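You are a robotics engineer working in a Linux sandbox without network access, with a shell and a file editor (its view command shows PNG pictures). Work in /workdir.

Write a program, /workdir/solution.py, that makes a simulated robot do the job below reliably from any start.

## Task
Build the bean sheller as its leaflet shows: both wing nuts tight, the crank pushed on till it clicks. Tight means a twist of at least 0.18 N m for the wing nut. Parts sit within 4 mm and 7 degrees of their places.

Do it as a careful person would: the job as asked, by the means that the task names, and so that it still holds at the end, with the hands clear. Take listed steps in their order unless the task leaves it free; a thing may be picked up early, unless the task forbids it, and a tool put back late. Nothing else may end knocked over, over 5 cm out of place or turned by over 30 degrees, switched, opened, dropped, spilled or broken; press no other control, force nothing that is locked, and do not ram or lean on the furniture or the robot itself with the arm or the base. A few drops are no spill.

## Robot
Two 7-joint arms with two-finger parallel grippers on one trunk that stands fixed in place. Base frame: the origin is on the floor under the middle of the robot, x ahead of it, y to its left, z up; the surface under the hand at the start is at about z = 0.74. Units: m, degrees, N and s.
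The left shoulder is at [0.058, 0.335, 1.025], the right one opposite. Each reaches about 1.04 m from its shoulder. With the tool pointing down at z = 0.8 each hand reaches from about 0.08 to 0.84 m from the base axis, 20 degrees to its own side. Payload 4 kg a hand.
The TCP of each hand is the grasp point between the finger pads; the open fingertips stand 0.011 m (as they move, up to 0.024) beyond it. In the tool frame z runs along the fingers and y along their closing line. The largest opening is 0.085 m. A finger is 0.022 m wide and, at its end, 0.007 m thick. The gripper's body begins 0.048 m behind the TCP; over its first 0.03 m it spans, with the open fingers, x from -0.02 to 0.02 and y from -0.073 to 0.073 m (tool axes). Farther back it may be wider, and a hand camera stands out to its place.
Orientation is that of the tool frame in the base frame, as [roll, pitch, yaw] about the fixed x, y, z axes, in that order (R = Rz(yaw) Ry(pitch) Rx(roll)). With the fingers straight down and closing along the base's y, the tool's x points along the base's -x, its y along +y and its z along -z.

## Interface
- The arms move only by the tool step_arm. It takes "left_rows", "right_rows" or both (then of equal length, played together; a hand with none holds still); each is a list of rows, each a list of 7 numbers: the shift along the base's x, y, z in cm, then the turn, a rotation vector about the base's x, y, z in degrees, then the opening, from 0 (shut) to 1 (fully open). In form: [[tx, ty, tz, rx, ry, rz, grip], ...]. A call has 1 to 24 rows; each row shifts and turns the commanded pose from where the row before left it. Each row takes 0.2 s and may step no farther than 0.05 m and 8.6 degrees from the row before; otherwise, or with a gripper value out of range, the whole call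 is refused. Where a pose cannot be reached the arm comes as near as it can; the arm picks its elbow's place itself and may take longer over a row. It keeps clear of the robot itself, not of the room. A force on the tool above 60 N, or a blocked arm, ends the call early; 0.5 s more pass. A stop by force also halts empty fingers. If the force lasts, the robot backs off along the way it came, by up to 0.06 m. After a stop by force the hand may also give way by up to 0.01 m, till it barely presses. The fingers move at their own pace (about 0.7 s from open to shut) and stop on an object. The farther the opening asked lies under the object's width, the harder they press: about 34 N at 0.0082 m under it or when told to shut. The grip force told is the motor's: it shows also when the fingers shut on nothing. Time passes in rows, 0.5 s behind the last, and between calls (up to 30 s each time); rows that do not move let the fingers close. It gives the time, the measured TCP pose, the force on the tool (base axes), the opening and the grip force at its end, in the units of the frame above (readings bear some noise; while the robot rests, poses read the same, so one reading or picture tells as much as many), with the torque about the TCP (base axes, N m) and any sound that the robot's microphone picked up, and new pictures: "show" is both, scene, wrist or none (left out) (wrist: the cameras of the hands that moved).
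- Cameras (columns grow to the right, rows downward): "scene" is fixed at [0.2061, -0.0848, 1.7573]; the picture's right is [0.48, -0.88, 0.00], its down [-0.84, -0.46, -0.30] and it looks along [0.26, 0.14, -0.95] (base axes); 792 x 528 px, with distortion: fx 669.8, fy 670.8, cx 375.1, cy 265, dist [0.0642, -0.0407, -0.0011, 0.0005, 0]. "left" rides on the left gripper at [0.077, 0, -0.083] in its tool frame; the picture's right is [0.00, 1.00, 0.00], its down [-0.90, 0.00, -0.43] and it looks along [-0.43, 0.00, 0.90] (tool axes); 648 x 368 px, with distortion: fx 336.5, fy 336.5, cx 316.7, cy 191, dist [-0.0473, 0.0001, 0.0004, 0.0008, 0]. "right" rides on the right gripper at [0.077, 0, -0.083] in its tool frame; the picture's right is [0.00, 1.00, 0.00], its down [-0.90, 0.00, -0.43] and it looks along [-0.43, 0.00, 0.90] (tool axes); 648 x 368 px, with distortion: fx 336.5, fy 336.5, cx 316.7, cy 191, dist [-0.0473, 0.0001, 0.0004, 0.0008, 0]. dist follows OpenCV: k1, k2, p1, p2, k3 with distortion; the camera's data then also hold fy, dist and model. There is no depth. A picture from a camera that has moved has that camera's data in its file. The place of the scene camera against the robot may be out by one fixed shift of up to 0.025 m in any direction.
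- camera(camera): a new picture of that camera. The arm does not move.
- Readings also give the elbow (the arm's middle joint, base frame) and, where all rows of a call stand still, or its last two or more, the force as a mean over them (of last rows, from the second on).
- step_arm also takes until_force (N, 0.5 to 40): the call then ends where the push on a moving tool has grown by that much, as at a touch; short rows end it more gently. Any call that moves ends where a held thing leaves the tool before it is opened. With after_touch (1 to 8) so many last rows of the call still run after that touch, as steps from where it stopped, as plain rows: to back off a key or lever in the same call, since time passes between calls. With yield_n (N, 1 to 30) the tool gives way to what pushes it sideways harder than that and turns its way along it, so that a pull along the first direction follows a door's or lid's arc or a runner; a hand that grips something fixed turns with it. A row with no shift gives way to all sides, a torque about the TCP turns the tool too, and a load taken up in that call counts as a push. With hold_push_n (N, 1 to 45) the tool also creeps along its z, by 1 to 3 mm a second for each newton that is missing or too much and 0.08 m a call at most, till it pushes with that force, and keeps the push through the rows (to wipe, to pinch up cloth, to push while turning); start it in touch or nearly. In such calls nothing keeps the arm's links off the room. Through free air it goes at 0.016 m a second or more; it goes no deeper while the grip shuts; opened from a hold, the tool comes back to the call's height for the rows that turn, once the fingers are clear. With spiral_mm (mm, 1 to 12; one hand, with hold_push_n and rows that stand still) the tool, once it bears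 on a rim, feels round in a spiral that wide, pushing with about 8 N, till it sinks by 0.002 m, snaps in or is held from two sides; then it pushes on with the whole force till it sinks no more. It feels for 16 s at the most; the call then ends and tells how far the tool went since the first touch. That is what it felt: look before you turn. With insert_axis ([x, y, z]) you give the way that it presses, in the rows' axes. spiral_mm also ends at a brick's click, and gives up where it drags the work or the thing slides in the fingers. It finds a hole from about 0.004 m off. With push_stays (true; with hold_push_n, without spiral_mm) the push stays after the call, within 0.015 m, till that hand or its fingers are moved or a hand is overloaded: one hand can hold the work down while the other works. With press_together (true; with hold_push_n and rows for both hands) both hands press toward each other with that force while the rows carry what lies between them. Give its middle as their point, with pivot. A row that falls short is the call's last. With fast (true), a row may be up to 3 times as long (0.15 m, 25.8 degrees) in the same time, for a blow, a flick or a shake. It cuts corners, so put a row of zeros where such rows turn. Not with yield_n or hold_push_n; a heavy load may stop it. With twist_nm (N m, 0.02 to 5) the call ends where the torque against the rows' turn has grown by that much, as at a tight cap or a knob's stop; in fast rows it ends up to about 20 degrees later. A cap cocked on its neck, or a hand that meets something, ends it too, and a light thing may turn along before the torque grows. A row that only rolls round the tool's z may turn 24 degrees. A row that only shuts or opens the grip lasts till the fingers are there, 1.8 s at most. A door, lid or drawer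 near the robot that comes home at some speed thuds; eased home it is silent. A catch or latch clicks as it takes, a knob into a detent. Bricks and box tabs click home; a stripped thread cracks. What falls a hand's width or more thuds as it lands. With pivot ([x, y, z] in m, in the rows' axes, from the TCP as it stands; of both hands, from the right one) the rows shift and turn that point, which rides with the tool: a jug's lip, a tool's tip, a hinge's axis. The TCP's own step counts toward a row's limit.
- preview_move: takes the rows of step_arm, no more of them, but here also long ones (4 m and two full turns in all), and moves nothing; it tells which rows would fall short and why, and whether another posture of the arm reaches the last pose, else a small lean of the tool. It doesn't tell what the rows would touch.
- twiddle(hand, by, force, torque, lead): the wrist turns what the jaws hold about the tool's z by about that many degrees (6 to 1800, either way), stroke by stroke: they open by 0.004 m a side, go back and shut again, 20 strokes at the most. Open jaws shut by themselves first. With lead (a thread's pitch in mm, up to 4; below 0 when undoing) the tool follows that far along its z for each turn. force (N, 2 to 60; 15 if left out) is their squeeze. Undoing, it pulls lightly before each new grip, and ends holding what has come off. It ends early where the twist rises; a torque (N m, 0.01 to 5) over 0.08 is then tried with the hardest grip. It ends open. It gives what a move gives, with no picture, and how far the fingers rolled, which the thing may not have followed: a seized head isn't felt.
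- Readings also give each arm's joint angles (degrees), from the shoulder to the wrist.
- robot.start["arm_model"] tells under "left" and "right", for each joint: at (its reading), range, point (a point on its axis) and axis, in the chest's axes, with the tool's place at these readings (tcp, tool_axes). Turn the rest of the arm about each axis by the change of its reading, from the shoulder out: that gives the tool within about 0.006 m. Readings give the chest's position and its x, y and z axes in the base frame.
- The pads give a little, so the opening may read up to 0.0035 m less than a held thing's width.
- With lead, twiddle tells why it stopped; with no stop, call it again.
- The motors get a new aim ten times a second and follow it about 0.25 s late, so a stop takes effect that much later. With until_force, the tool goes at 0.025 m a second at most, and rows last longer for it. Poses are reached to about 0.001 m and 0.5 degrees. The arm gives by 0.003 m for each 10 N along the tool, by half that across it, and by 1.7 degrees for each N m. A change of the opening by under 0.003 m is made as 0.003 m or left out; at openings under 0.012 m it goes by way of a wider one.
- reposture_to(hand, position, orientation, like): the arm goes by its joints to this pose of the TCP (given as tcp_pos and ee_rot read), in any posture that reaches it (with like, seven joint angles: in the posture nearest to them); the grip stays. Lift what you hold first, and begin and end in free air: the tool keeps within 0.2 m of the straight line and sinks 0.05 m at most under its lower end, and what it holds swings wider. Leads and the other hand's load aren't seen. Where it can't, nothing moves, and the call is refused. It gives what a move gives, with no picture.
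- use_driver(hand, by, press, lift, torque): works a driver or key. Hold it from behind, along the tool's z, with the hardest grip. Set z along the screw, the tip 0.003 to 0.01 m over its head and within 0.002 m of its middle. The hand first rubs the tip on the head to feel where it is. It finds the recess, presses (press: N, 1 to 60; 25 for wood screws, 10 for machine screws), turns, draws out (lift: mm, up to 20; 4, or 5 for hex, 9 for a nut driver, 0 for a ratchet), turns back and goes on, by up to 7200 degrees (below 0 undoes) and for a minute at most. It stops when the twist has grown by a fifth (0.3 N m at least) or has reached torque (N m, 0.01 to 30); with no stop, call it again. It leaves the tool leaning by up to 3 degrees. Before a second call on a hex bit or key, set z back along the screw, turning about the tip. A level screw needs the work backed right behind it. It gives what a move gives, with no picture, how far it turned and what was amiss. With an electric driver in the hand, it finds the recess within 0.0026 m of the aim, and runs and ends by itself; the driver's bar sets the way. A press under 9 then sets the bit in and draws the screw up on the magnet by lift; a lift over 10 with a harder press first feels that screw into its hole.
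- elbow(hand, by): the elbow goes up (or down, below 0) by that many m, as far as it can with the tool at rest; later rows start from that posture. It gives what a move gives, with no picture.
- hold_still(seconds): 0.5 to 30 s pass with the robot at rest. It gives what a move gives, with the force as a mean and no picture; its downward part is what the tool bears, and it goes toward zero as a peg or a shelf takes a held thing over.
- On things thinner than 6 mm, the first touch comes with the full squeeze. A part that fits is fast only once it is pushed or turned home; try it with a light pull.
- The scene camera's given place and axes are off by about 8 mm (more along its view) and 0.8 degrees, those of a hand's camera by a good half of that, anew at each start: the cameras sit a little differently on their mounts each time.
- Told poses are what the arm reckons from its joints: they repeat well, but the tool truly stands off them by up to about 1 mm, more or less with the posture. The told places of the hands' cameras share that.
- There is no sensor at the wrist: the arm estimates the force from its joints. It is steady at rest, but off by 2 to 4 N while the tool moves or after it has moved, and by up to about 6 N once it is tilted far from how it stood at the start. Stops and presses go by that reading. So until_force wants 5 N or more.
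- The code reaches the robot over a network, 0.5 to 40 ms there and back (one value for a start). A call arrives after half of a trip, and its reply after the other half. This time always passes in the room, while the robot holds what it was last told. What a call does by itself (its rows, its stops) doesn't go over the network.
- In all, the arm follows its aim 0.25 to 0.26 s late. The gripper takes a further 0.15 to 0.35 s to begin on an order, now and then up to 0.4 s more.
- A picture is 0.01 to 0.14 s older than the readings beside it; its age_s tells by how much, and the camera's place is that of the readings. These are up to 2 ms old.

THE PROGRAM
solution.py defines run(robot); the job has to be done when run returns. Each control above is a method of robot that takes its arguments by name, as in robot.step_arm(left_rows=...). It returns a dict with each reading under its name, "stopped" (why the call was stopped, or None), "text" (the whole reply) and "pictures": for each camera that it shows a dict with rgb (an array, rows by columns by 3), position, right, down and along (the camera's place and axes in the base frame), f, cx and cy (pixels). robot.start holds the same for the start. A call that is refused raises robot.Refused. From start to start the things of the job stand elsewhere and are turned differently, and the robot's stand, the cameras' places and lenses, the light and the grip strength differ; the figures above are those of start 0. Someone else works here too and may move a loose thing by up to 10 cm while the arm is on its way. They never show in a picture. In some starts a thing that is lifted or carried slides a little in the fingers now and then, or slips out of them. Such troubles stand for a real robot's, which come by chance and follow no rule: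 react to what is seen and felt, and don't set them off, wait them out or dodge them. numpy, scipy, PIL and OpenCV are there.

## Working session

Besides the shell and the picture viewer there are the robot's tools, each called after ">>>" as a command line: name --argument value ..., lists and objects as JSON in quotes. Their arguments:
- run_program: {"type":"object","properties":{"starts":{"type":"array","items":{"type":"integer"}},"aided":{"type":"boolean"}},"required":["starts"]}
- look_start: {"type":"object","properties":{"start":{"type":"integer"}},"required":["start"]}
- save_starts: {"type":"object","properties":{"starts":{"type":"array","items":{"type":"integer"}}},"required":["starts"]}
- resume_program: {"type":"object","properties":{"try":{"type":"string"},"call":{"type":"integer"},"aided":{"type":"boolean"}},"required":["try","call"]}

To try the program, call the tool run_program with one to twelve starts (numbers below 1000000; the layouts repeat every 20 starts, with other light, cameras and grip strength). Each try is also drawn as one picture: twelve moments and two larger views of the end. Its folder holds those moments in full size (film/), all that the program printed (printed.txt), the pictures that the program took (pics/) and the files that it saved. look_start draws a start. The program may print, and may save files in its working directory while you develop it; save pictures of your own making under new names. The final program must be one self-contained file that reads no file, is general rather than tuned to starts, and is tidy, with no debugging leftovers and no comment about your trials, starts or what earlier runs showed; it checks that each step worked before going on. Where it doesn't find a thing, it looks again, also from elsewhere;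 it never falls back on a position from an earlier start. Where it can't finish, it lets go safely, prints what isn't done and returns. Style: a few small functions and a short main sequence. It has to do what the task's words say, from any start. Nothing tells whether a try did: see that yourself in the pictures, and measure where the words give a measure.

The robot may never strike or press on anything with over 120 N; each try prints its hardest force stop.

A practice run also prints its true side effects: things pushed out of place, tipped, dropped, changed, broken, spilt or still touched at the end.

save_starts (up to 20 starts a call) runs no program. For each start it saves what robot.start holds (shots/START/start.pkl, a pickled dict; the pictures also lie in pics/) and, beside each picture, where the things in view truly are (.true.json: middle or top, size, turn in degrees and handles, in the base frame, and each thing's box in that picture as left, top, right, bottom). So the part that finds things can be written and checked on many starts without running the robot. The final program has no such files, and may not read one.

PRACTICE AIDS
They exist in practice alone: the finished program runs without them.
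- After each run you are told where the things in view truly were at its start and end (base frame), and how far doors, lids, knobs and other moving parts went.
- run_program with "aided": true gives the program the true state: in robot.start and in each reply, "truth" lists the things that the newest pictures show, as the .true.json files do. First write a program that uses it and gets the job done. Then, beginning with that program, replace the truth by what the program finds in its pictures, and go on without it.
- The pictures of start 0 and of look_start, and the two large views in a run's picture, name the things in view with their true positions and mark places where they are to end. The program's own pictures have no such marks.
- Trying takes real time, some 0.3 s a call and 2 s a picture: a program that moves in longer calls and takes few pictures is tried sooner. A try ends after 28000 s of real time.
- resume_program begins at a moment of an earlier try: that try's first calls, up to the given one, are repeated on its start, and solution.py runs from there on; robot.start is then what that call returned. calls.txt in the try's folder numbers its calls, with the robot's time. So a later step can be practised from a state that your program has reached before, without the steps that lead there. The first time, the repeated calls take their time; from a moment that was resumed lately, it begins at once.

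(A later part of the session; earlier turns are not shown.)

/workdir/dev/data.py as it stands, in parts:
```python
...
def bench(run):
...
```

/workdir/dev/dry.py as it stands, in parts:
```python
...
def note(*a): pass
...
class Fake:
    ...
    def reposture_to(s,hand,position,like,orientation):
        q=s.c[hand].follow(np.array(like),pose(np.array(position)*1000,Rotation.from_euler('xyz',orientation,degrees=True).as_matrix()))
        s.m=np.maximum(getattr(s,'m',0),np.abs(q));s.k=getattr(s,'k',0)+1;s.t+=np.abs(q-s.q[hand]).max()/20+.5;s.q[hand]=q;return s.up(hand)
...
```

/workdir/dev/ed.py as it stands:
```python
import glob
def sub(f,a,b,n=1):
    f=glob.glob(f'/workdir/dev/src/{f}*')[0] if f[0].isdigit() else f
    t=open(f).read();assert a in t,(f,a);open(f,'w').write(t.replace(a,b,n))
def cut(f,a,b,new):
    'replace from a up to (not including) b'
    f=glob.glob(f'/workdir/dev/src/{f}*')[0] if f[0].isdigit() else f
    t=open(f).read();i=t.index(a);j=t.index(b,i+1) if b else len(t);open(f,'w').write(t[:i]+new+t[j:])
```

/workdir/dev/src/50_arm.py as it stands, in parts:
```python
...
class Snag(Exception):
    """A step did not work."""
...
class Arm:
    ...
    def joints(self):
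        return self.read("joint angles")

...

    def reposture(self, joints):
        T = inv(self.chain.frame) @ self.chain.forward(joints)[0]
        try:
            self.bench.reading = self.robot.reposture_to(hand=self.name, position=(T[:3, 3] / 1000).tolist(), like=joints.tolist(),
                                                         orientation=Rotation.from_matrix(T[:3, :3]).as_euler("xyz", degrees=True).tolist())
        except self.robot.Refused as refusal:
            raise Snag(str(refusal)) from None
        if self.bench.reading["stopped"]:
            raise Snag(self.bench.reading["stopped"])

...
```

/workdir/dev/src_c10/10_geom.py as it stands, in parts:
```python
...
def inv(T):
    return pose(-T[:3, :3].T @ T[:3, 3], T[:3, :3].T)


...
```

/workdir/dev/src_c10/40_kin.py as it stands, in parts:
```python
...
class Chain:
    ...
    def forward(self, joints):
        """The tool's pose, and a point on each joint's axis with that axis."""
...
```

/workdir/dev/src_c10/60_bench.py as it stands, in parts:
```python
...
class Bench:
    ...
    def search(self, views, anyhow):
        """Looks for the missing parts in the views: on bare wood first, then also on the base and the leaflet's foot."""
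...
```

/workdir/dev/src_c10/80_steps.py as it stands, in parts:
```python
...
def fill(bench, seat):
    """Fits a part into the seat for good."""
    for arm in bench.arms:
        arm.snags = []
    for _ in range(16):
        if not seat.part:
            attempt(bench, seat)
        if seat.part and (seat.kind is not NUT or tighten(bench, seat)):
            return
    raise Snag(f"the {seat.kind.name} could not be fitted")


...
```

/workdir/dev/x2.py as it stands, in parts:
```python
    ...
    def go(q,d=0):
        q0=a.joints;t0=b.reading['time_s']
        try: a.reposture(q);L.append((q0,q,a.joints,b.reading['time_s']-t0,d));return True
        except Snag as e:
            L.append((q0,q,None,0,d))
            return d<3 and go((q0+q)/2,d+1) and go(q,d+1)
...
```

```bash
cd /workdir/dev; python3 - <<'E'
from ed import *
cut('50','    def reposture(self, joints):','        if self.bench.reading["stopped"]:','''    def reposture(self, joints, halvings=3):
        """Goes to these joint angles; by halves if the robot will not do it in one go."""
        T = inv(self.chain.frame) @ self.chain.forward(joints)[0]
        try:
            self.bench.reading = self.robot.reposture_to(hand=self.name, position=(T[:3, 3] / 1000).tolist(), like=joints.tolist(),
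                                                         orientation=Rotation.from_matrix(T[:3, :3]).as_euler("xyz", degrees=True).tolist())
        except self.robot.Refused as refusal:
            note("refused", halvings, self.joints.round(), joints.round())  # dev
            if not halvings:
                raise Snag(str(refusal)) from None
            for stage in ((self.joints + joints) / 2, joints):
                self.reposture(stage, halvings - 1)
''')
E
awk -F'[][ ]' '$2>=796 && $2<=1330' ../runs/031_start114/log.txt | grep -vE "wings|twist" | cut -c1-200
```

```text
[796 1971s] == saved 14 top plate
[802 1984s] studied wing nut 240.68 0.26 [-0.3  -0.43  0.33] 
[807 2006s] studied wing nut 247.67 0.3 [ 0.45  0.34 -1.16] 
[807 2006s] move wing nut right 19.8 [-158.43  -99.41   12.48   62.87 -153.54    8.28] [-161.42  -87.3    12.16  146.57  -88.44   19.3 ] False wing nut 35.3
[812 2042s] before grasp [ 0.44 -0.11 -0.11 -0.04  0.33 -0.44] 0.35 
[815 2049s] skim -0.78 [1.3 0.  1.3]
[820 2055s] gripped 35.2 30.8 [ 0.7 -1.2  0.8] [ 0.2  -0.16  0.03  0.23 -0.09 -0.18]
[822 2056s] in hand [ 0.    0.15  0.83 -0.34  1.23  0.11] 0.4 35.2 
[825 2065s] set down stopped in row 21 (right hand): the force on the tool change [-0.46 -0.98  0.28  0.29  0.01 -0.26] [-0.3 -0.1  1. ]
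[832 2085s] studied wing nut 261.55 0.3 [-0.03  0.02 -0.07] 
[832 2085s] move wing nut right 13.2 [-167.55  -75.92    9.93   71.69  118.64  -29.69] [  42.71 -179.65   10.89  -71.62 -118.61  -29.71] False wing nut 35.3
[835 2097s] before grasp [-0.27  0.64 -0.25 -0.05  0.01 -0.33] 0.3 
[838 2103s] skim 0.64 [ 0.2 -0.3 -0.1]
[843 2108s] gripped 35.2 24.8 [ 0.3 -0.3 -0.6] [-0.17 -0.53  0.64  0.04  0.01 -0.09]
[845 2110s] in hand [ 0.3   0.15 -0.17  0.08 -1.72 -0.1 ] 0.39 35.2 
[850 2127s] SNAG the wing nut has left the fingers
[860 2153s] base [-0.01 -0.02  0.03 -0.02 -0.   -0.04] 0.46
[866 2197s] found wing nut [  33.49 -174.14  -13.9    -0.03   -0.31  135.24] 0.3 
[874 2230s] studied wing nut 289.53 0.38 [0.12 0.02 0.17] 
[874 2230s] move wing nut right 1.9 [  33.28 -174.3    16.15 -165.8   -69.38   -0.33] [  20.     62.    161.91  127.28 -127.28    0.  ] True wing nut 35.3
[877 2240s] before grasp [ 0.13 -0.2  -0.04 -0.07  0.15 -0.36] 0.37 
[884 2250s] gripped 35.6 34.1 [ 0.4 -0.8 -0.2] [-0.16  0.06  0.85  0.08  0.04  0.02]
[886 2252s] in hand [-0.3  -0.02  0.34  0.38 -0.42 -0.19] 0.46 35.6 
[890 2264s] in hand [-0.3   0.05  0.37  0.14  0.33  0.24] 0.41 35.6 
[890 2264s] base seen [ 0.13 -0.03  0.43 -0.05  0.05  0.01] 0.52
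[897 2272s] sink stopped in row 7 (right hand): the force on the tool changed [-0.26  0.69 -1.04  0.25 -0.14 -0.04] [ 0.  -0.6  1.2]
[897 2272s] let go [-0.26  0.69 -1.04  0.25 -0.14 -0.04] [ 0.  -0.6  1.2]
[903 2287s] seated [-0.18 -0.23 -0.49 -0.65 -0.28  0.67] 0.39 -0.38 
[1024 2496s] stopped True 40.75 [ 20.46  61.64 162.56  61.65 169.01  -0.91] 
[1030 2504s] seated [-0.36  0.11  0.31  0.19 -0.36  1.17] 0.36 0.37 
[1031 2505s] == saved 15 wing nut
[1031 2505s] move wing nut right 28.7 [ -67.08 -419.3     2.92  130.93 -120.68    6.81] [-157.74   88.03   15.69 -174.77   39.73   -7.36] False wing nut 19
[1036 2524s] before grasp [-0.62 -0.72 -0.09 -0.01  0.06 -0.36] 0.38 
[1043 2534s] gripped 10.8 17.0 [ 0.6 -0.7  6.7] [-0.39 -0.54 -2.59  0.29  0.34  0.01]
[1043 2534s] SNAG the wing nut is not between the fingers
[1053 2570s] base [ 0.26  0.1   0.15 -0.02 -0.   -0.03] 0.46
[1059 2591s] gone wing nut
[1059 2591s] found wing nut [ -71.03 -414.23  -18.63   82.59   53.96   93.77] 0.29 
[1063 2609s] studied wing nut 231.85 0.25 [ 0.18 -0.12  0.13] 
[1063 2609s] move wing nut right 30.5 [ -63.6  -417.09    3.75  119.81  125.77    2.74] [-158.06   86.51   15.94   40.71  170.54    7.23] False wing nut 19
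[1069 2641s] before grasp [-0.59 -0.69 -0.01 -0.03  0.26 -1.53] 0.24 
[1076 2650s] gripped 10.8 18.2 [-1.9 -1.   4.9] [-0.77  0.06 -1.84 -0.18 -0.    0.18]
[1076 2650s] SNAG the wing nut is not between the fingers
[1086 2677s] base [ 0.54  0.28  0.22 -0.01  0.01 -0.01] 0.47
[1092 2698s] gone wing nut
[1092 2698s] found wing nut [ -66.02 -412.62  -17.3    88.15   48.25   97.76] 0.25 
[1096 2723s] studied wing nut 230.17 0.24 [-0.3   0.1   0.55] 
[1096 2723s] move wing nut right 4.9 [ -53.38 -399.26   14.48   90.   -155.88   -0.  ] None False wing nut 13.68
[1099 2744s] before grasp [-0.09 -0.25 -0.02 -0.1  -0.06  0.24] 0.37 
[1106 2753s] gripped 0.0 28.2 [-0.1 -0.   1.1] [-1.02  0.41 -0.34  0.18 -0.25 -0.19]
[1106 2753s] SNAG the wing nut is not between the fingers
[1117 2789s] base [ 0.25  0.31  0.04 -0.02  0.01 -0.01] 0.46
[1123 2809s] gone wing nut
[1123 2809s] found wing nut [ -62.36 -421.78  -18.42   77.72   68.48   89.25] 0.29 
[1127 2828s] studied wing nut 255.41 0.27 [ 0.7  -0.22 -2.14] 
[1127 2828s] move wing nut right 6.0 [ -55.42 -431.02    0.71   90.   -155.88    0.  ] None False wing nut 29.53
[1130 2850s] before grasp [ 0.11  0.31 -0.08  0.04 -0.06  0.  ] 0.33 
[1137 2859s] gripped 16.8 35.0 [-1.9  2.7 13.8] [-1.73  0.44 -5.95  0.05 -0.22 -0.02]
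[1139 2862s] SNAG there is no room to put the wing nut down
[1152 2905s] base [ 0.5   0.27  0.16 -0.01  0.02  0.01] 0.47
[1158 2926s] found wing nut [ -52.28 -414.74  -18.18   88.51   36.77   61.37] 0.33 
[1162 2944s] studied wing nut 306.95 0.31 [0.07 0.17 0.88] 
[1162 2944s] move wing nut right 4.9 [ -49.38 -430.18    0.44 -155.88  -90.     -0.  ] None False wing nut 19.99
[1165 2974s] before grasp [ 0.01  0.5  -0.03  0.02 -0.11 -0.22] 0.2 
[1172 2984s] gripped 19.6 35.0 [-0.2 -1.4 -0.2] [ 0.    0.01 -0.77 -0.2  -0.18  0.36]
[1178 3003s] SNAG the wing nut has left the fingers
[1188 3036s] base [ 0.31  0.01  0.13 -0.01  0.02 -0.02] 0.47
[1194 3061s] found wing nut [-150.41  -16.25   -7.14   69.05  -85.58 -100.89] 0.36 
[1198 3072s] studied wing nut 339.32 0.36 [0.04 0.1  0.7 ] 
[1198 3072s] move wing nut right 16.0 [-164.13   -8.26   11.24  -43.94 -174.55   -0.  ] [-156.97   95.64   11.93 -154.5   -92.36    0.  ] False wing nut 35.3
[1201 3091s] before grasp [-0.5  -0.13 -0.08  0.09  0.08  0.07] 0.32 
[1204 3098s] skim -1.56 [ 0.2 -0.7  0.7]
[1209 3103s] gripped 35.2 34.3 [ 0.2 -0.8  0.4] [-0.02  0.12 -0.14  0.21  0.02  0.22]
[1211 3105s] in hand [-0.71  0.14  0.16 -0.2   1.4   0.09] 0.4 35.2 
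[1215 3117s] set down stopped in row 21 (right hand): the force on the tool change [ 0.28 -0.65 -0.16 -0.   -0.36 -0.02] [-0.4 -1.4  1. ]
[1226 3149s] studied wing nut 292.86 0.31 [ 0.04 -0.03 -0.23] 
[1226 3149s] move wing nut left 11.9 [-151.98  103.99    9.93  127.45   75.84  -52.79] [-152.37  104.21   10.8    70.91 -118.6    29.65] False wing nut 35.3
[1232 3166s] before grasp [ 0.41  0.96 -0.13 -0.04 -0.39 -0.49] 0.24 
[1235 3173s] skim 0.94 [-1.3  1.6  2.3]
[1240 3178s] gripped 35.2 26.0 [-1.9  1.5  1.7] [-0.76 -0.63  0.39  0.07 -0.09 -0.06]
[1242 3179s] in hand [-0.1   0.18  0.63 -0.4  -0.16  0.69] 0.34 35.2 
[1243 3181s] SNAG the wing nut has left the fingers
[1254 3216s] base [ 0.53  0.11  0.4   0.03 -0.   -0.1 ] 0.43
[1260 3240s] found wing nut [-147.48   90.04   -6.39  -28.34 -120.54 -124.02] 0.3 
[1264 3253s] studied wing nut 267.77 0.3 [0.1  0.34 0.36] 
[1264 3253s] move wing nut left 15.0 [-143.23  114.58    9.93  110.17   93.24  -45.63] [-155.2    15.77   10.97   83.47 -112.66   34.38] False wing nut 35.3
[1269 3268s] before grasp [ 0.21 -0.47 -0.02 -0.12  0.03  1.56] 0.25 
[1272 3275s] skim 1.04 [0.2 1.4 1.5]
[1277 3280s] gripped 35.2 30.7 [0.2 0.6 0.7] [-0.22  0.35  0.7   0.19  0.01  0.07]
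[1279 3282s] in hand [ 0.2  -0.35 -0.36  0.39 -0.42  0.18] 0.39 35.2 
[1286 3304s] set down stopped in row 20 (left hand): the force on the tool changed [ 0.26 -0.55  0.63 -0.3   0.01  0.25] [-0.8 -0.5  1.2]
[1300 3327s] studied wing nut 273.17 0.32 [ 0.09 -0.03  1.36] 
[1300 3327s] move wing nut right 1.6 [-159.72   -0.65   16.23 -128.71  125.7     0.07] [ -20.    -62.    161.91  127.28 -127.28    0.  ] True wing nut 35.3
[1307 3351s] before grasp [ 0.23 -0.16 -0.05 -0.01  0.05  0.96] 0.38 
[1314 3361s] gripped 35.6 34.0 [-0.9 -0.2  0.8] [-0.25 -0.61  0.65 -0.    0.28  0.19]
[1316 3363s] in hand [-0.31  0.1   0.56 -0.91 -0.51  0.52] 0.42 35.6 
[1320 3367s] in hand [-0.19 -0.08  0.27 -0.74 -0.34  0.18] 0.41 35.6 
[1320 3367s] base seen [-0.05  0.28 -0.06 -0.03 -0.07  0.01] 0.55
[1327 3376s] sink None [ 0.21  0.42 -0.65  0.4   0.04  0.33] [0.1 0.2 1.9]
[1327 3376s] let go [ 0.21  0.42 -0.65  0.4   0.04  0.33] [0.1 0.2 1.9]
```

```bash
cd /workdir/dev; cat > st1.py <<'E'
import glob,re,sys,numpy as np,cv2
def vec(s): return np.array(s.strip('[]').split(),float)
tot={}
for f in sorted(sum([glob.glob(f'/workdir/runs/{r}_*/log.txt') for r in sys.argv[2:]],[])):
    cur=None;out=[]
    for l in open(f):
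        if '] move ' in l:
            v=re.findall(r'\[[-\d. e]+\]',l[l.index('move'):]);lean=[int(round(np.degrees(np.arccos(-cv2.Rodrigues(np.radians(vec(x)[3:]))[0][2,2])))) for x in v]
            m=re.search(r'move (.*?) (left|right) ([\d.]+)',l)
            cur=dict(run=f.split('/')[-2][:3]+f.split('start')[1][:3],n=l.split()[0][1:],kind=m[1],arm=m[2][0],cost=m[3],lean=lean,seat='True' in l,w=l.split()[-1],at=vec(v[0])[:3].round(),res='',grip='',hand=[]);out.append(cur)
        elif cur and '] gripped' in l: cur['grip']=l.split()[3:5]
        elif cur and '] in hand' in l: cur['hand'].append(vec(re.findall(r'\[[-\d. e]+\]',l)[0]).round(1).tolist())
        elif cur and 'SNAG' in l: cur['res']=l.split()[0][1:]+' '+l.split('SNAG')[1].strip()[:50]
    for c in out:
        t=tot.setdefault(c['kind'],[0,0]);t[0]+=1;t[1]+='left the' in c['res']
        if sys.argv[1] in c['kind'] or (sys.argv[1]=='snag' and c['res']): print(*[c[k] for k in ('run','n','kind','arm','cost','lean','seat','w','at','grip')],c['hand'][:1],c['res'])
print(tot)
E
python3 st1.py nut 031; python3 st1.py snag 031 | grep -v "no way" | grep -v nut
```

```text
031100 817 wing nut r 11.7 [45, 45] False 35.3 [-121. -387.   10.] ['35.3', '39.0'] [[0.1, 0.2, -0.0, -0.4, -0.5, 0.5]] 837 it found no way there; nothing moved
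031100 855 wing nut r 2.7 [0, 0] True 35.3 [  65. -150.   16.] ['35.7', '39.2'] [[-0.2, -0.1, 0.4, -0.3, -0.5, 0.1]] 
031100 1017 wing nut r 14.0 [45, 45] False 35.3 [-189. -137.   10.] ['35.7', '38.9'] [[-0.0, -0.1, -0.2, 0.2, -1.1, -0.1]] 
031100 1047 wing nut l 1.5 [0, 0] True 35.3 [-160.   -1.   16.] ['35.7', '31.9'] [[-0.4, 0.0, 0.5, 0.2, -0.7, -0.6]] 
031103 1054 wing nut r 12.3 [45, 45] False 35.3 [-105. -361.   10.] ['35.5', '25.6'] [[-1.0, 0.1, 0.1, 0.1, 0.1, 0.6]] 
031103 1082 wing nut l 1.4 [0, 0] True 35.3 [-159.    1.   16.] ['35.5', '32.5'] [[-0.3, -0.0, 0.1, 0.2, -0.9, -0.1]] 
031103 1235 wing nut r 15.5 [0, 0] False 35.3 [-118. -103.   11.] ['27.5', '4.1'] [] 1249 the wing nut is not between the fingers
031103 1273 wing nut l 17.0 [0, 0] False 35.3 [-118.  -97.   11.] ['35.2', '32.8'] [[-0.2, -0.2, 0.5, 0.3, 0.0, 1.1]] 
031103 1301 wing nut r 11.6 [45, 45] False 35.3 [-157.  -15.   10.] ['35.5', '31.8'] [[0.4, 0.2, -0.4, -0.2, -1.9, -0.2]] 
031103 1333 wing nut l 2.4 [0, 0] True 35.3 [-158.   -0.   16.] ['35.5', '32.6'] [[-0.3, 0.0, 0.4, 0.4, -0.9, -0.3]] 
031108 753 wing nut r 12.0 [45, 45] False 35.3 [-181. -313.   10.] ['35.1', '34.6'] [[0.2, -0.1, 0.0, -0.1, -0.5, 0.6]] 771 it found no way there; nothing moved
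031108 787 wing nut r 13.1 [45, 45] False 35.3 [-155.  -13.   10.] ['35.1', '33.7'] [[-0.3, 0.1, -0.0, -0.5, -1.0, -0.3]] 810 it found no way there; nothing moved
031108 823 wing nut r 2.8 [0, 0] True 35.3 [-160.  -90.   16.] ['35.6', '34.3'] [[-0.4, -0.1, 0.1, 0.2, -0.0, -0.1]] 
031108 983 wing nut l 28.9 [45, 45] False 35.3 [ -90. -221.   10.] ['35.1', '33.9'] [[0.5, -0.0, 0.5, -0.3, -1.6, 0.0]] 
031108 1018 wing nut r 1.8 [0, 0] True 35.3 [-160.   -0.   16.] ['35.6', '28.9'] [[-0.2, -0.2, 0.1, 0.2, -0.0, -0.3]] 
031114 807 wing nut r 19.8 [15, 15] False 35.3 [-158.  -99.   12.] ['35.2', '30.8'] [[0.0, 0.2, 0.8, -0.3, 1.2, 0.1]] 
031114 832 wing nut r 13.2 [45, 45] False 35.3 [-168.  -76.   10.] ['35.2', '24.8'] [[0.3, 0.2, -0.2, 0.1, -1.7, -0.1]] 850 the wing nut has left the fingers
031114 874 wing nut r 1.9 [0, 0] True 35.3 [  33. -174.   16.] ['35.6', '34.1'] [[-0.3, -0.0, 0.3, 0.4, -0.4, -0.2]] 
031114 1031 wing nut r 28.7 [5, 5] False 19 [ -67. -419.    3.] ['10.8', '17.0'] [] 1043 the wing nut is not between the fingers
031114 1063 wing nut r 30.5 [7, 7] False 19 [ -64. -417.    4.] ['10.8', '18.2'] [] 1076 the wing nut is not between the fingers
031114 1096 wing nut r 4.9 [0] False 13.68 [ -53. -399.   14.] ['0.0', '28.2'] [] 1106 the wing nut is not between the fingers
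031114 1127 wing nut r 6.0 [0] False 29.53 [ -55. -431.    1.] ['16.8', '35.0'] [] 1139 there is no room to put the wing nut down
031114 1162 wing nut r 4.9 [0] False 19.99 [ -49. -430.    0.] ['19.6', '35.0'] [] 1178 the wing nut has left the fingers
031114 1198 wing nut r 16.0 [0, 0] False 35.3 [-164.   -8.   11.] ['35.2', '34.3'] [[-0.7, 0.1, 0.2, -0.2, 1.4, 0.1]] 
031114 1226 wing nut l 11.9 [45, 45] False 35.3 [-152.  104.   10.] ['35.2', '26.0'] [[-0.1, 0.2, 0.6, -0.4, -0.2, 0.7]] 1243 the wing nut has left the fingers
031114 1264 wing nut l 15.0 [45, 45] False 35.3 [-143.  115.   10.] ['35.2', '30.7'] [[0.2, -0.4, -0.4, 0.4, -0.4, 0.2]] 
031114 1300 wing nut r 1.6 [0, 0] True 35.3 [-160.   -1.   16.] ['35.6', '34.0'] [[-0.3, 0.1, 0.6, -0.9, -0.5, 0.5]] 
031115 750 wing nut r 16.9 [0, 0] False 35.3 [-140. -122.   11.] ['35.2', '32.5'] [[-0.4, -0.2, 0.5, 0.3, -0.5, 1.0]] 
031115 777 wing nut l 1.6 [0, 0] True 35.3 [-164.    6.   16.] ['35.5', '32.7'] [[-0.4, -0.1, 0.2, 0.0, -0.6, -0.2]] 
031115 938 wing nut r 17.3 [0, 0] False 35.3 [ -44. -290.   11.] ['35.5', '26.5'] [[-0.1, -0.2, 0.4, -0.3, 1.3, 0.4]] 
031115 965 wing nut r 12.0 [45, 45] False 35.3 [-152. -103.   10.] ['35.2', '32.2'] [[-0.1, -0.4, 0.2, 0.3, -0.7, -0.3]] 984 it found no way there; nothing moved
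031115 1000 wing nut r 2.0 [0, 0] True 35.3 [  34. -164.   16.] ['35.5', '32.5'] [[-0.3, -0.0, 0.6, -0.3, -0.6, 0.4]] 
031118 697 wing nut r 12.8 [45, 45] False 35.3 [ -12. -192.   10.] ['35.6', '43.3'] [[0.2, 0.1, 0.1, -0.0, -1.2, -0.3]] 720 stopped (right hand): the held thing left the tool
031118 744 wing nut r 14.4 [30, 1] False 35.3 [  69. -138.   12.] ['36.0', '35.6'] [[-0.0, -0.1, 0.3, -0.3, 1.2, -0.0]] 760 the wing nut has left the fingers
031118 780 wing nut r 12.7 [45, 45] False 35.3 [-144. -105.   10.] ['35.2', '42.7'] [[0.1, 0.0, 0.8, 0.3, -1.5, 0.6]] 798 it found no way there; nothing moved
031118 815 wing nut r 13.0 [45, 45] False 35.3 [  40. -179.   10.] ['35.2', '42.4'] [[0.3, 0.0, 0.3, -0.1, -1.0, 0.2]] 834 stopped (right hand): the held thing left the tool
031118 858 wing nut l 3.1 [0, 0] True 35.3 [ -41. -144.   16.] ['35.6', '42.9'] [[-0.0, -0.1, 0.3, -0.3, -0.4, 0.2]] 
031118 1020 wing nut r 19.5 [0, 0] False 35.3 [ -69. -392.   11.] ['35.2', '42.5'] [[-0.2, -0.3, 0.4, -0.4, -0.2, 0.6]] 1038 the wing nut has left the fingers
031118 1064 wing nut r 13.3 [45, 45] False 35.3 [-115.   75.   10.] ['35.2', '42.6'] [[0.0, 0.0, 0.6, -0.2, -2.1, 0.4]] 
031118 1102 wing nut r 1.7 [0, 0] True 35.3 [-160.   -1.   16.] ['35.6', '43.6'] [[-0.4, -0.2, -0.0, 0.7, -0.2, -0.4]] 
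{'side frame': [12, 0], 'brass bearing': [15, 1], 'black roller': [7, 0], 'white bearing': [22, 1], 'white roller': [6, 0], 'black bearing': [13, 0], 'red buffer': [17, 3], 'pod pan': [6, 0], 'feed chute': [8, 0], 'top plate': [6, 0], 'wing nut': [40, 7], 'gear guard': [11, 0], 'crank': [8, 0]}
031100 422 black bearing r 5.4 [0, 0] True 24 [  86. -322.   16.] ['14.3', '0.1'] [] 432 the black bearing is not between the fingers
031100 537 red buffer r 6.7 [1, 0] True 16 [ 167. -283.    9.] ['14.3', '25.7'] [[-0.1, -0.0, -0.3, 0.3, 0.2, 0.0]] 552 stopped (right hand): the held thing left the tool
031100 612 red buffer r 8.5 [1, 0] True 16 [ 135. -270.   11.] ['6.5', '0.1'] [] 624 the red buffer is not between the fingers
031103 805 red buffer r 6.7 [0, 0] True 16 [  25. -242.   22.] ['14.5', '26.9'] [[1.7, 0.1, -1.2, -0.1, -3.7, -0.0]] 822 stopped (right hand): the held thing left the tool
031114 192 brass bearing r 23.8 [30, 60] False 28 [-160.  119.   14.] ['28.1', '28.8'] [[-0.7, 0.0, 0.4, -0.6, 1.1, -0.2]] 208 the brass bearing has left the fingers
031114 358 white bearing r 12.3 [30, 60] False 24 [ 138. -347.    2.] ['24.0', '31.1'] [[-0.1, 0.0, 0.1, 0.1, 0.3, 0.2]] 378 stopped (right hand): the held thing left the tool
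031115 610 feed chute l 0.8 [1, 0] True 56 [ 96. 363.  53.] ['46.7', '0.1'] [] 620 the feed chute is not between the fingers
031118 492 red buffer r 6.8 [0, 0] True 16 [  84. -263.   22.] ['13.3', '43.8'] [[-0.2, -0.2, 0.4, -0.0, -0.1, 0.0]] 509 stopped (right hand): the held thing left the tool
```

```bash
cd /workdir/dev; python3 - <<'E'
from ed import *
sub('80','    for _ in range(16):\n        if not seat.part:','    for _ in range(30):\n        if not seat.part:')
E
sed -n '/def reposture/,/def swing/p' src/50_arm.py; awk -F'[][ ]' '$2>=413 && $2<=460 || $2>=612 && $2<=660' ../runs/031_start100/log.txt | cut -c1-200;  awk -F'[][ ]' '$2>=606 && $2<=660' ../runs/031_start115/log.txt | cut -c1-200; cat shots.py
```

```text
    def reposture(self, joints, halvings=3):
        """Goes to these joint angles; by halves if the robot will not do it in one go."""
        T = inv(self.chain.frame) @ self.chain.forward(joints)[0]
        try:
            self.bench.reading = self.robot.reposture_to(hand=self.name, position=(T[:3, 3] / 1000).tolist(), like=joints.tolist(),
                                                         orientation=Rotation.from_matrix(T[:3, :3]).as_euler("xyz", degrees=True).tolist())
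        except self.robot.Refused as refusal:
            note("refused", halvings, self.joints.round(), joints.round())  # dev
            if not halvings:
                raise Snag(str(refusal)) from None
            for stage in ((self.joints + joints) / 2, joints):
                self.reposture(stage, halvings - 1)
        if self.bench.reading["stopped"]:
            raise Snag(self.bench.reading["stopped"])

    def swing(self, postures):
[413 969s] == saved 7 white roller
[418 987s] studied black bearing 402.62 0.36 [ 0.09  0.18 -0.09] 
[422 1019s] studied black bearing 404.2 0.37 [-0.18  0.22 -0.02] 
[422 1019s] move black bearing right 5.4 [  85.61 -322.03   16.46  109.05 -142.81    0.18] [ -0.    62.   122.91 180.     0.     0.  ] True black bearing 24
[425 1041s] before grasp [-0.42  0.13 -0.1  -0.07  0.07  0.44] 0.39 
[432 1050s] gripped 14.3 0.1 [ 0.5 -0.5 -1.7] [ 0.33  0.71 -0.41 -0.06  0.01 -0.19]
[432 1050s] SNAG the black bearing is not between the fingers
[444 1089s] base [-0.07 -0.61  0.1  -0.01  0.01  0.1 ] 0.45
[450 1134s] gone black bearing
[450 1134s] found black bearing [  34.69 -306.    -13.98    0.08    0.23   82.58] 0.31 
[454 1162s] studied black bearing 391.16 0.36 [ 0.01 -0.02 -0.3 ] 
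[454 1162s] move black bearing right 5.2 [  34.71 -305.77   16.54 -135.5  -118.37    0.29] [ -0.    62.   122.91 180.     0.     0.  ] True black bearing 24
[457 1173s] before grasp [-0.3  -0.31 -0.11  0.04 -0.09  0.17] 0.45 
[612 1526s] == saved 10 red buffer
[612 1526s] move red buffer right 8.5 [ 135.01 -270.49   11.32  179.99   -0.      0.96] [   0.    -62.    143.77    0.   -180.      0.  ] True red buffer 16
[617 1535s] before grasp [-0.14  0.02  0.07 -0.07  0.3  -1.93] 0.55 
[624 1544s] gripped 6.5 0.1 [ 0.5 -0.2  3.7] [ 0.37 -1.79 -3.37  0.17  0.27  0.11]
[624 1544s] SNAG the red buffer is not between the fingers
[633 1575s] base [-0.24 -0.16  0.17 -0.01 -0.02 -0.07] 0.45
[645 1650s] studied red buffer 313.52 0.56 [ 0.08 -0.24 -2.58] 
[645 1650s] move red buffer right 8.4 [ 135.95 -269.34    8.52    0.    179.45   -0.05] [   0.    -62.    141.27    0.   -180.      0.  ] True red buffer 16
[648 1656s] before grasp [ 0.24 -0.25  0.1  -0.   -0.14 -1.88] 0.57 
[655 1666s] gripped 13.6 40.1 [ 0.49 -2.   -1.2 ] [ 0.32 -0.17 -0.24  0.07  0.   -0.24]
[657 1668s] in hand [-0.3   0.01  0.17 -0.03 -0.18 -0.03] 0.47 13.6 
[606 1423s] == saved 12 pod pan
[610 1439s] studied feed chute 1387.89 0.38 [-0.28  1.75 -0.29] 
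[610 1439s] move feed chute left 0.8 [  95.77  362.6    53.13  131.17 -122.31   -0.56] [-51.9    0.    67.97 180.     0.     0.  ] True feed chute 56
[613 1452s] before grasp [ 0.04  0.41 -0.67  0.37 -0.34  0.08] 0.42 
[620 1462s] gripped 46.7 0.1 [-0.3 -0.4  1.8] [ 0.48  0.03 -0.19 -0.04 -0.22 -0.13]
[620 1462s] SNAG the feed chute is not between the fingers
[631 1489s] base [ 0.05 -0.2   0.3   0.05 -0.01 -0.04] 0.44
[637 1509s] gone feed chute
[637 1509s] found feed chute [ 29.22 370.07  -7.78 -53.38  53.05 -78.17] 0.45 
[642 1539s] studied feed chute 877.05 0.39 [ 0.11 -0.12 -0.44] 
[642 1539s] move feed chute left 10.4 [ 75.04 365.83  40.7  176.26  -0.58 -36.49] [  54.67 -175.33   46.82   52.38 -126.46   21.7 ] False feed chute 58.5
[647 1563s] before grasp [ 0.21  0.58  0.04 -0.1   0.16 -0.47] 0.46 
[654 1572s] gripped 58.9 27.5 [-0.1 -1.6  2.6] [-0.25 -0.12  0.52 -0.08 -0.25  0.07]
[656 1574s] in hand [-0.45  0.21  0.05  0.25  0.43 -0.12] 0.43 58.9 
from tools import *
src('10','20','30','35',g=globals())
KN={k.name:k for k in KIT}
def show(T): return np.r_[T[:3,3],np.degrees(rotvec(T[:3,:3]))].round(2)
def shots(run):
    run=run if run[0]=='/' else '/workdir/runs/'+run
    S=[];f=open(run+'/shots.pkl','rb')
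    while True:
        try: S.append(pickle.load(f))
        except EOFError: break
    fs=[p for p in sorted(glob.glob(run+'/pics/*t.png'),key=lambda p:int(os.path.basename(p).split('_')[0]))][-len(S):]
    for s,p in zip(S,fs): s['file']=p
    return {s['n']:s for s in S}
def view(s): return View(loadpic(s['file']),s['tool'],s['mount'],s['width'])
def draw(s,k=1.4,model=True,crop=None):
    v=view(s);im=cv2.resize(v.rgb,None,fx=k,fy=k,interpolation=cv2.INTER_CUBIC)
    items=[(BASE,pose())]+[(KN[n].shape,T) for n,T in s['parts']]+([(KN[s['load']].shape,s['tool']@s['hold'])] if s['load'] else [])
    if model:
        for it in items:
            for p in (v.project(v.edge_points(*it,[o for o in items if o is not it])[0])+.5)*k-.5: cv2.circle(im,(int(p[0]*8),int(p[1]*8)),6,(255,0,255),-1,cv2.LINE_AA,3)
    if crop: im=im[int(crop[1]*k):int(crop[3]*k),int(crop[0]*k):int(crop[2]*k)].copy()
    cv2.putText(im,str(s['n']),(5,20),0,.7,(255,255,0),2)
    return im
if __name__=='__main__':
    import sys
    a=sys.argv[1:];model='m' in a;a=[x for x in a if x!='m'];ims=[]
    for x in a:
        if '_' in x: S=shots(x)
        else: ims.append(draw(S[max(n for n in S if n<=int(x))],1.2 if len(a)<7 else .8,model))
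    sheet(ims,cols=2 if len(a)<7 else 3)
```

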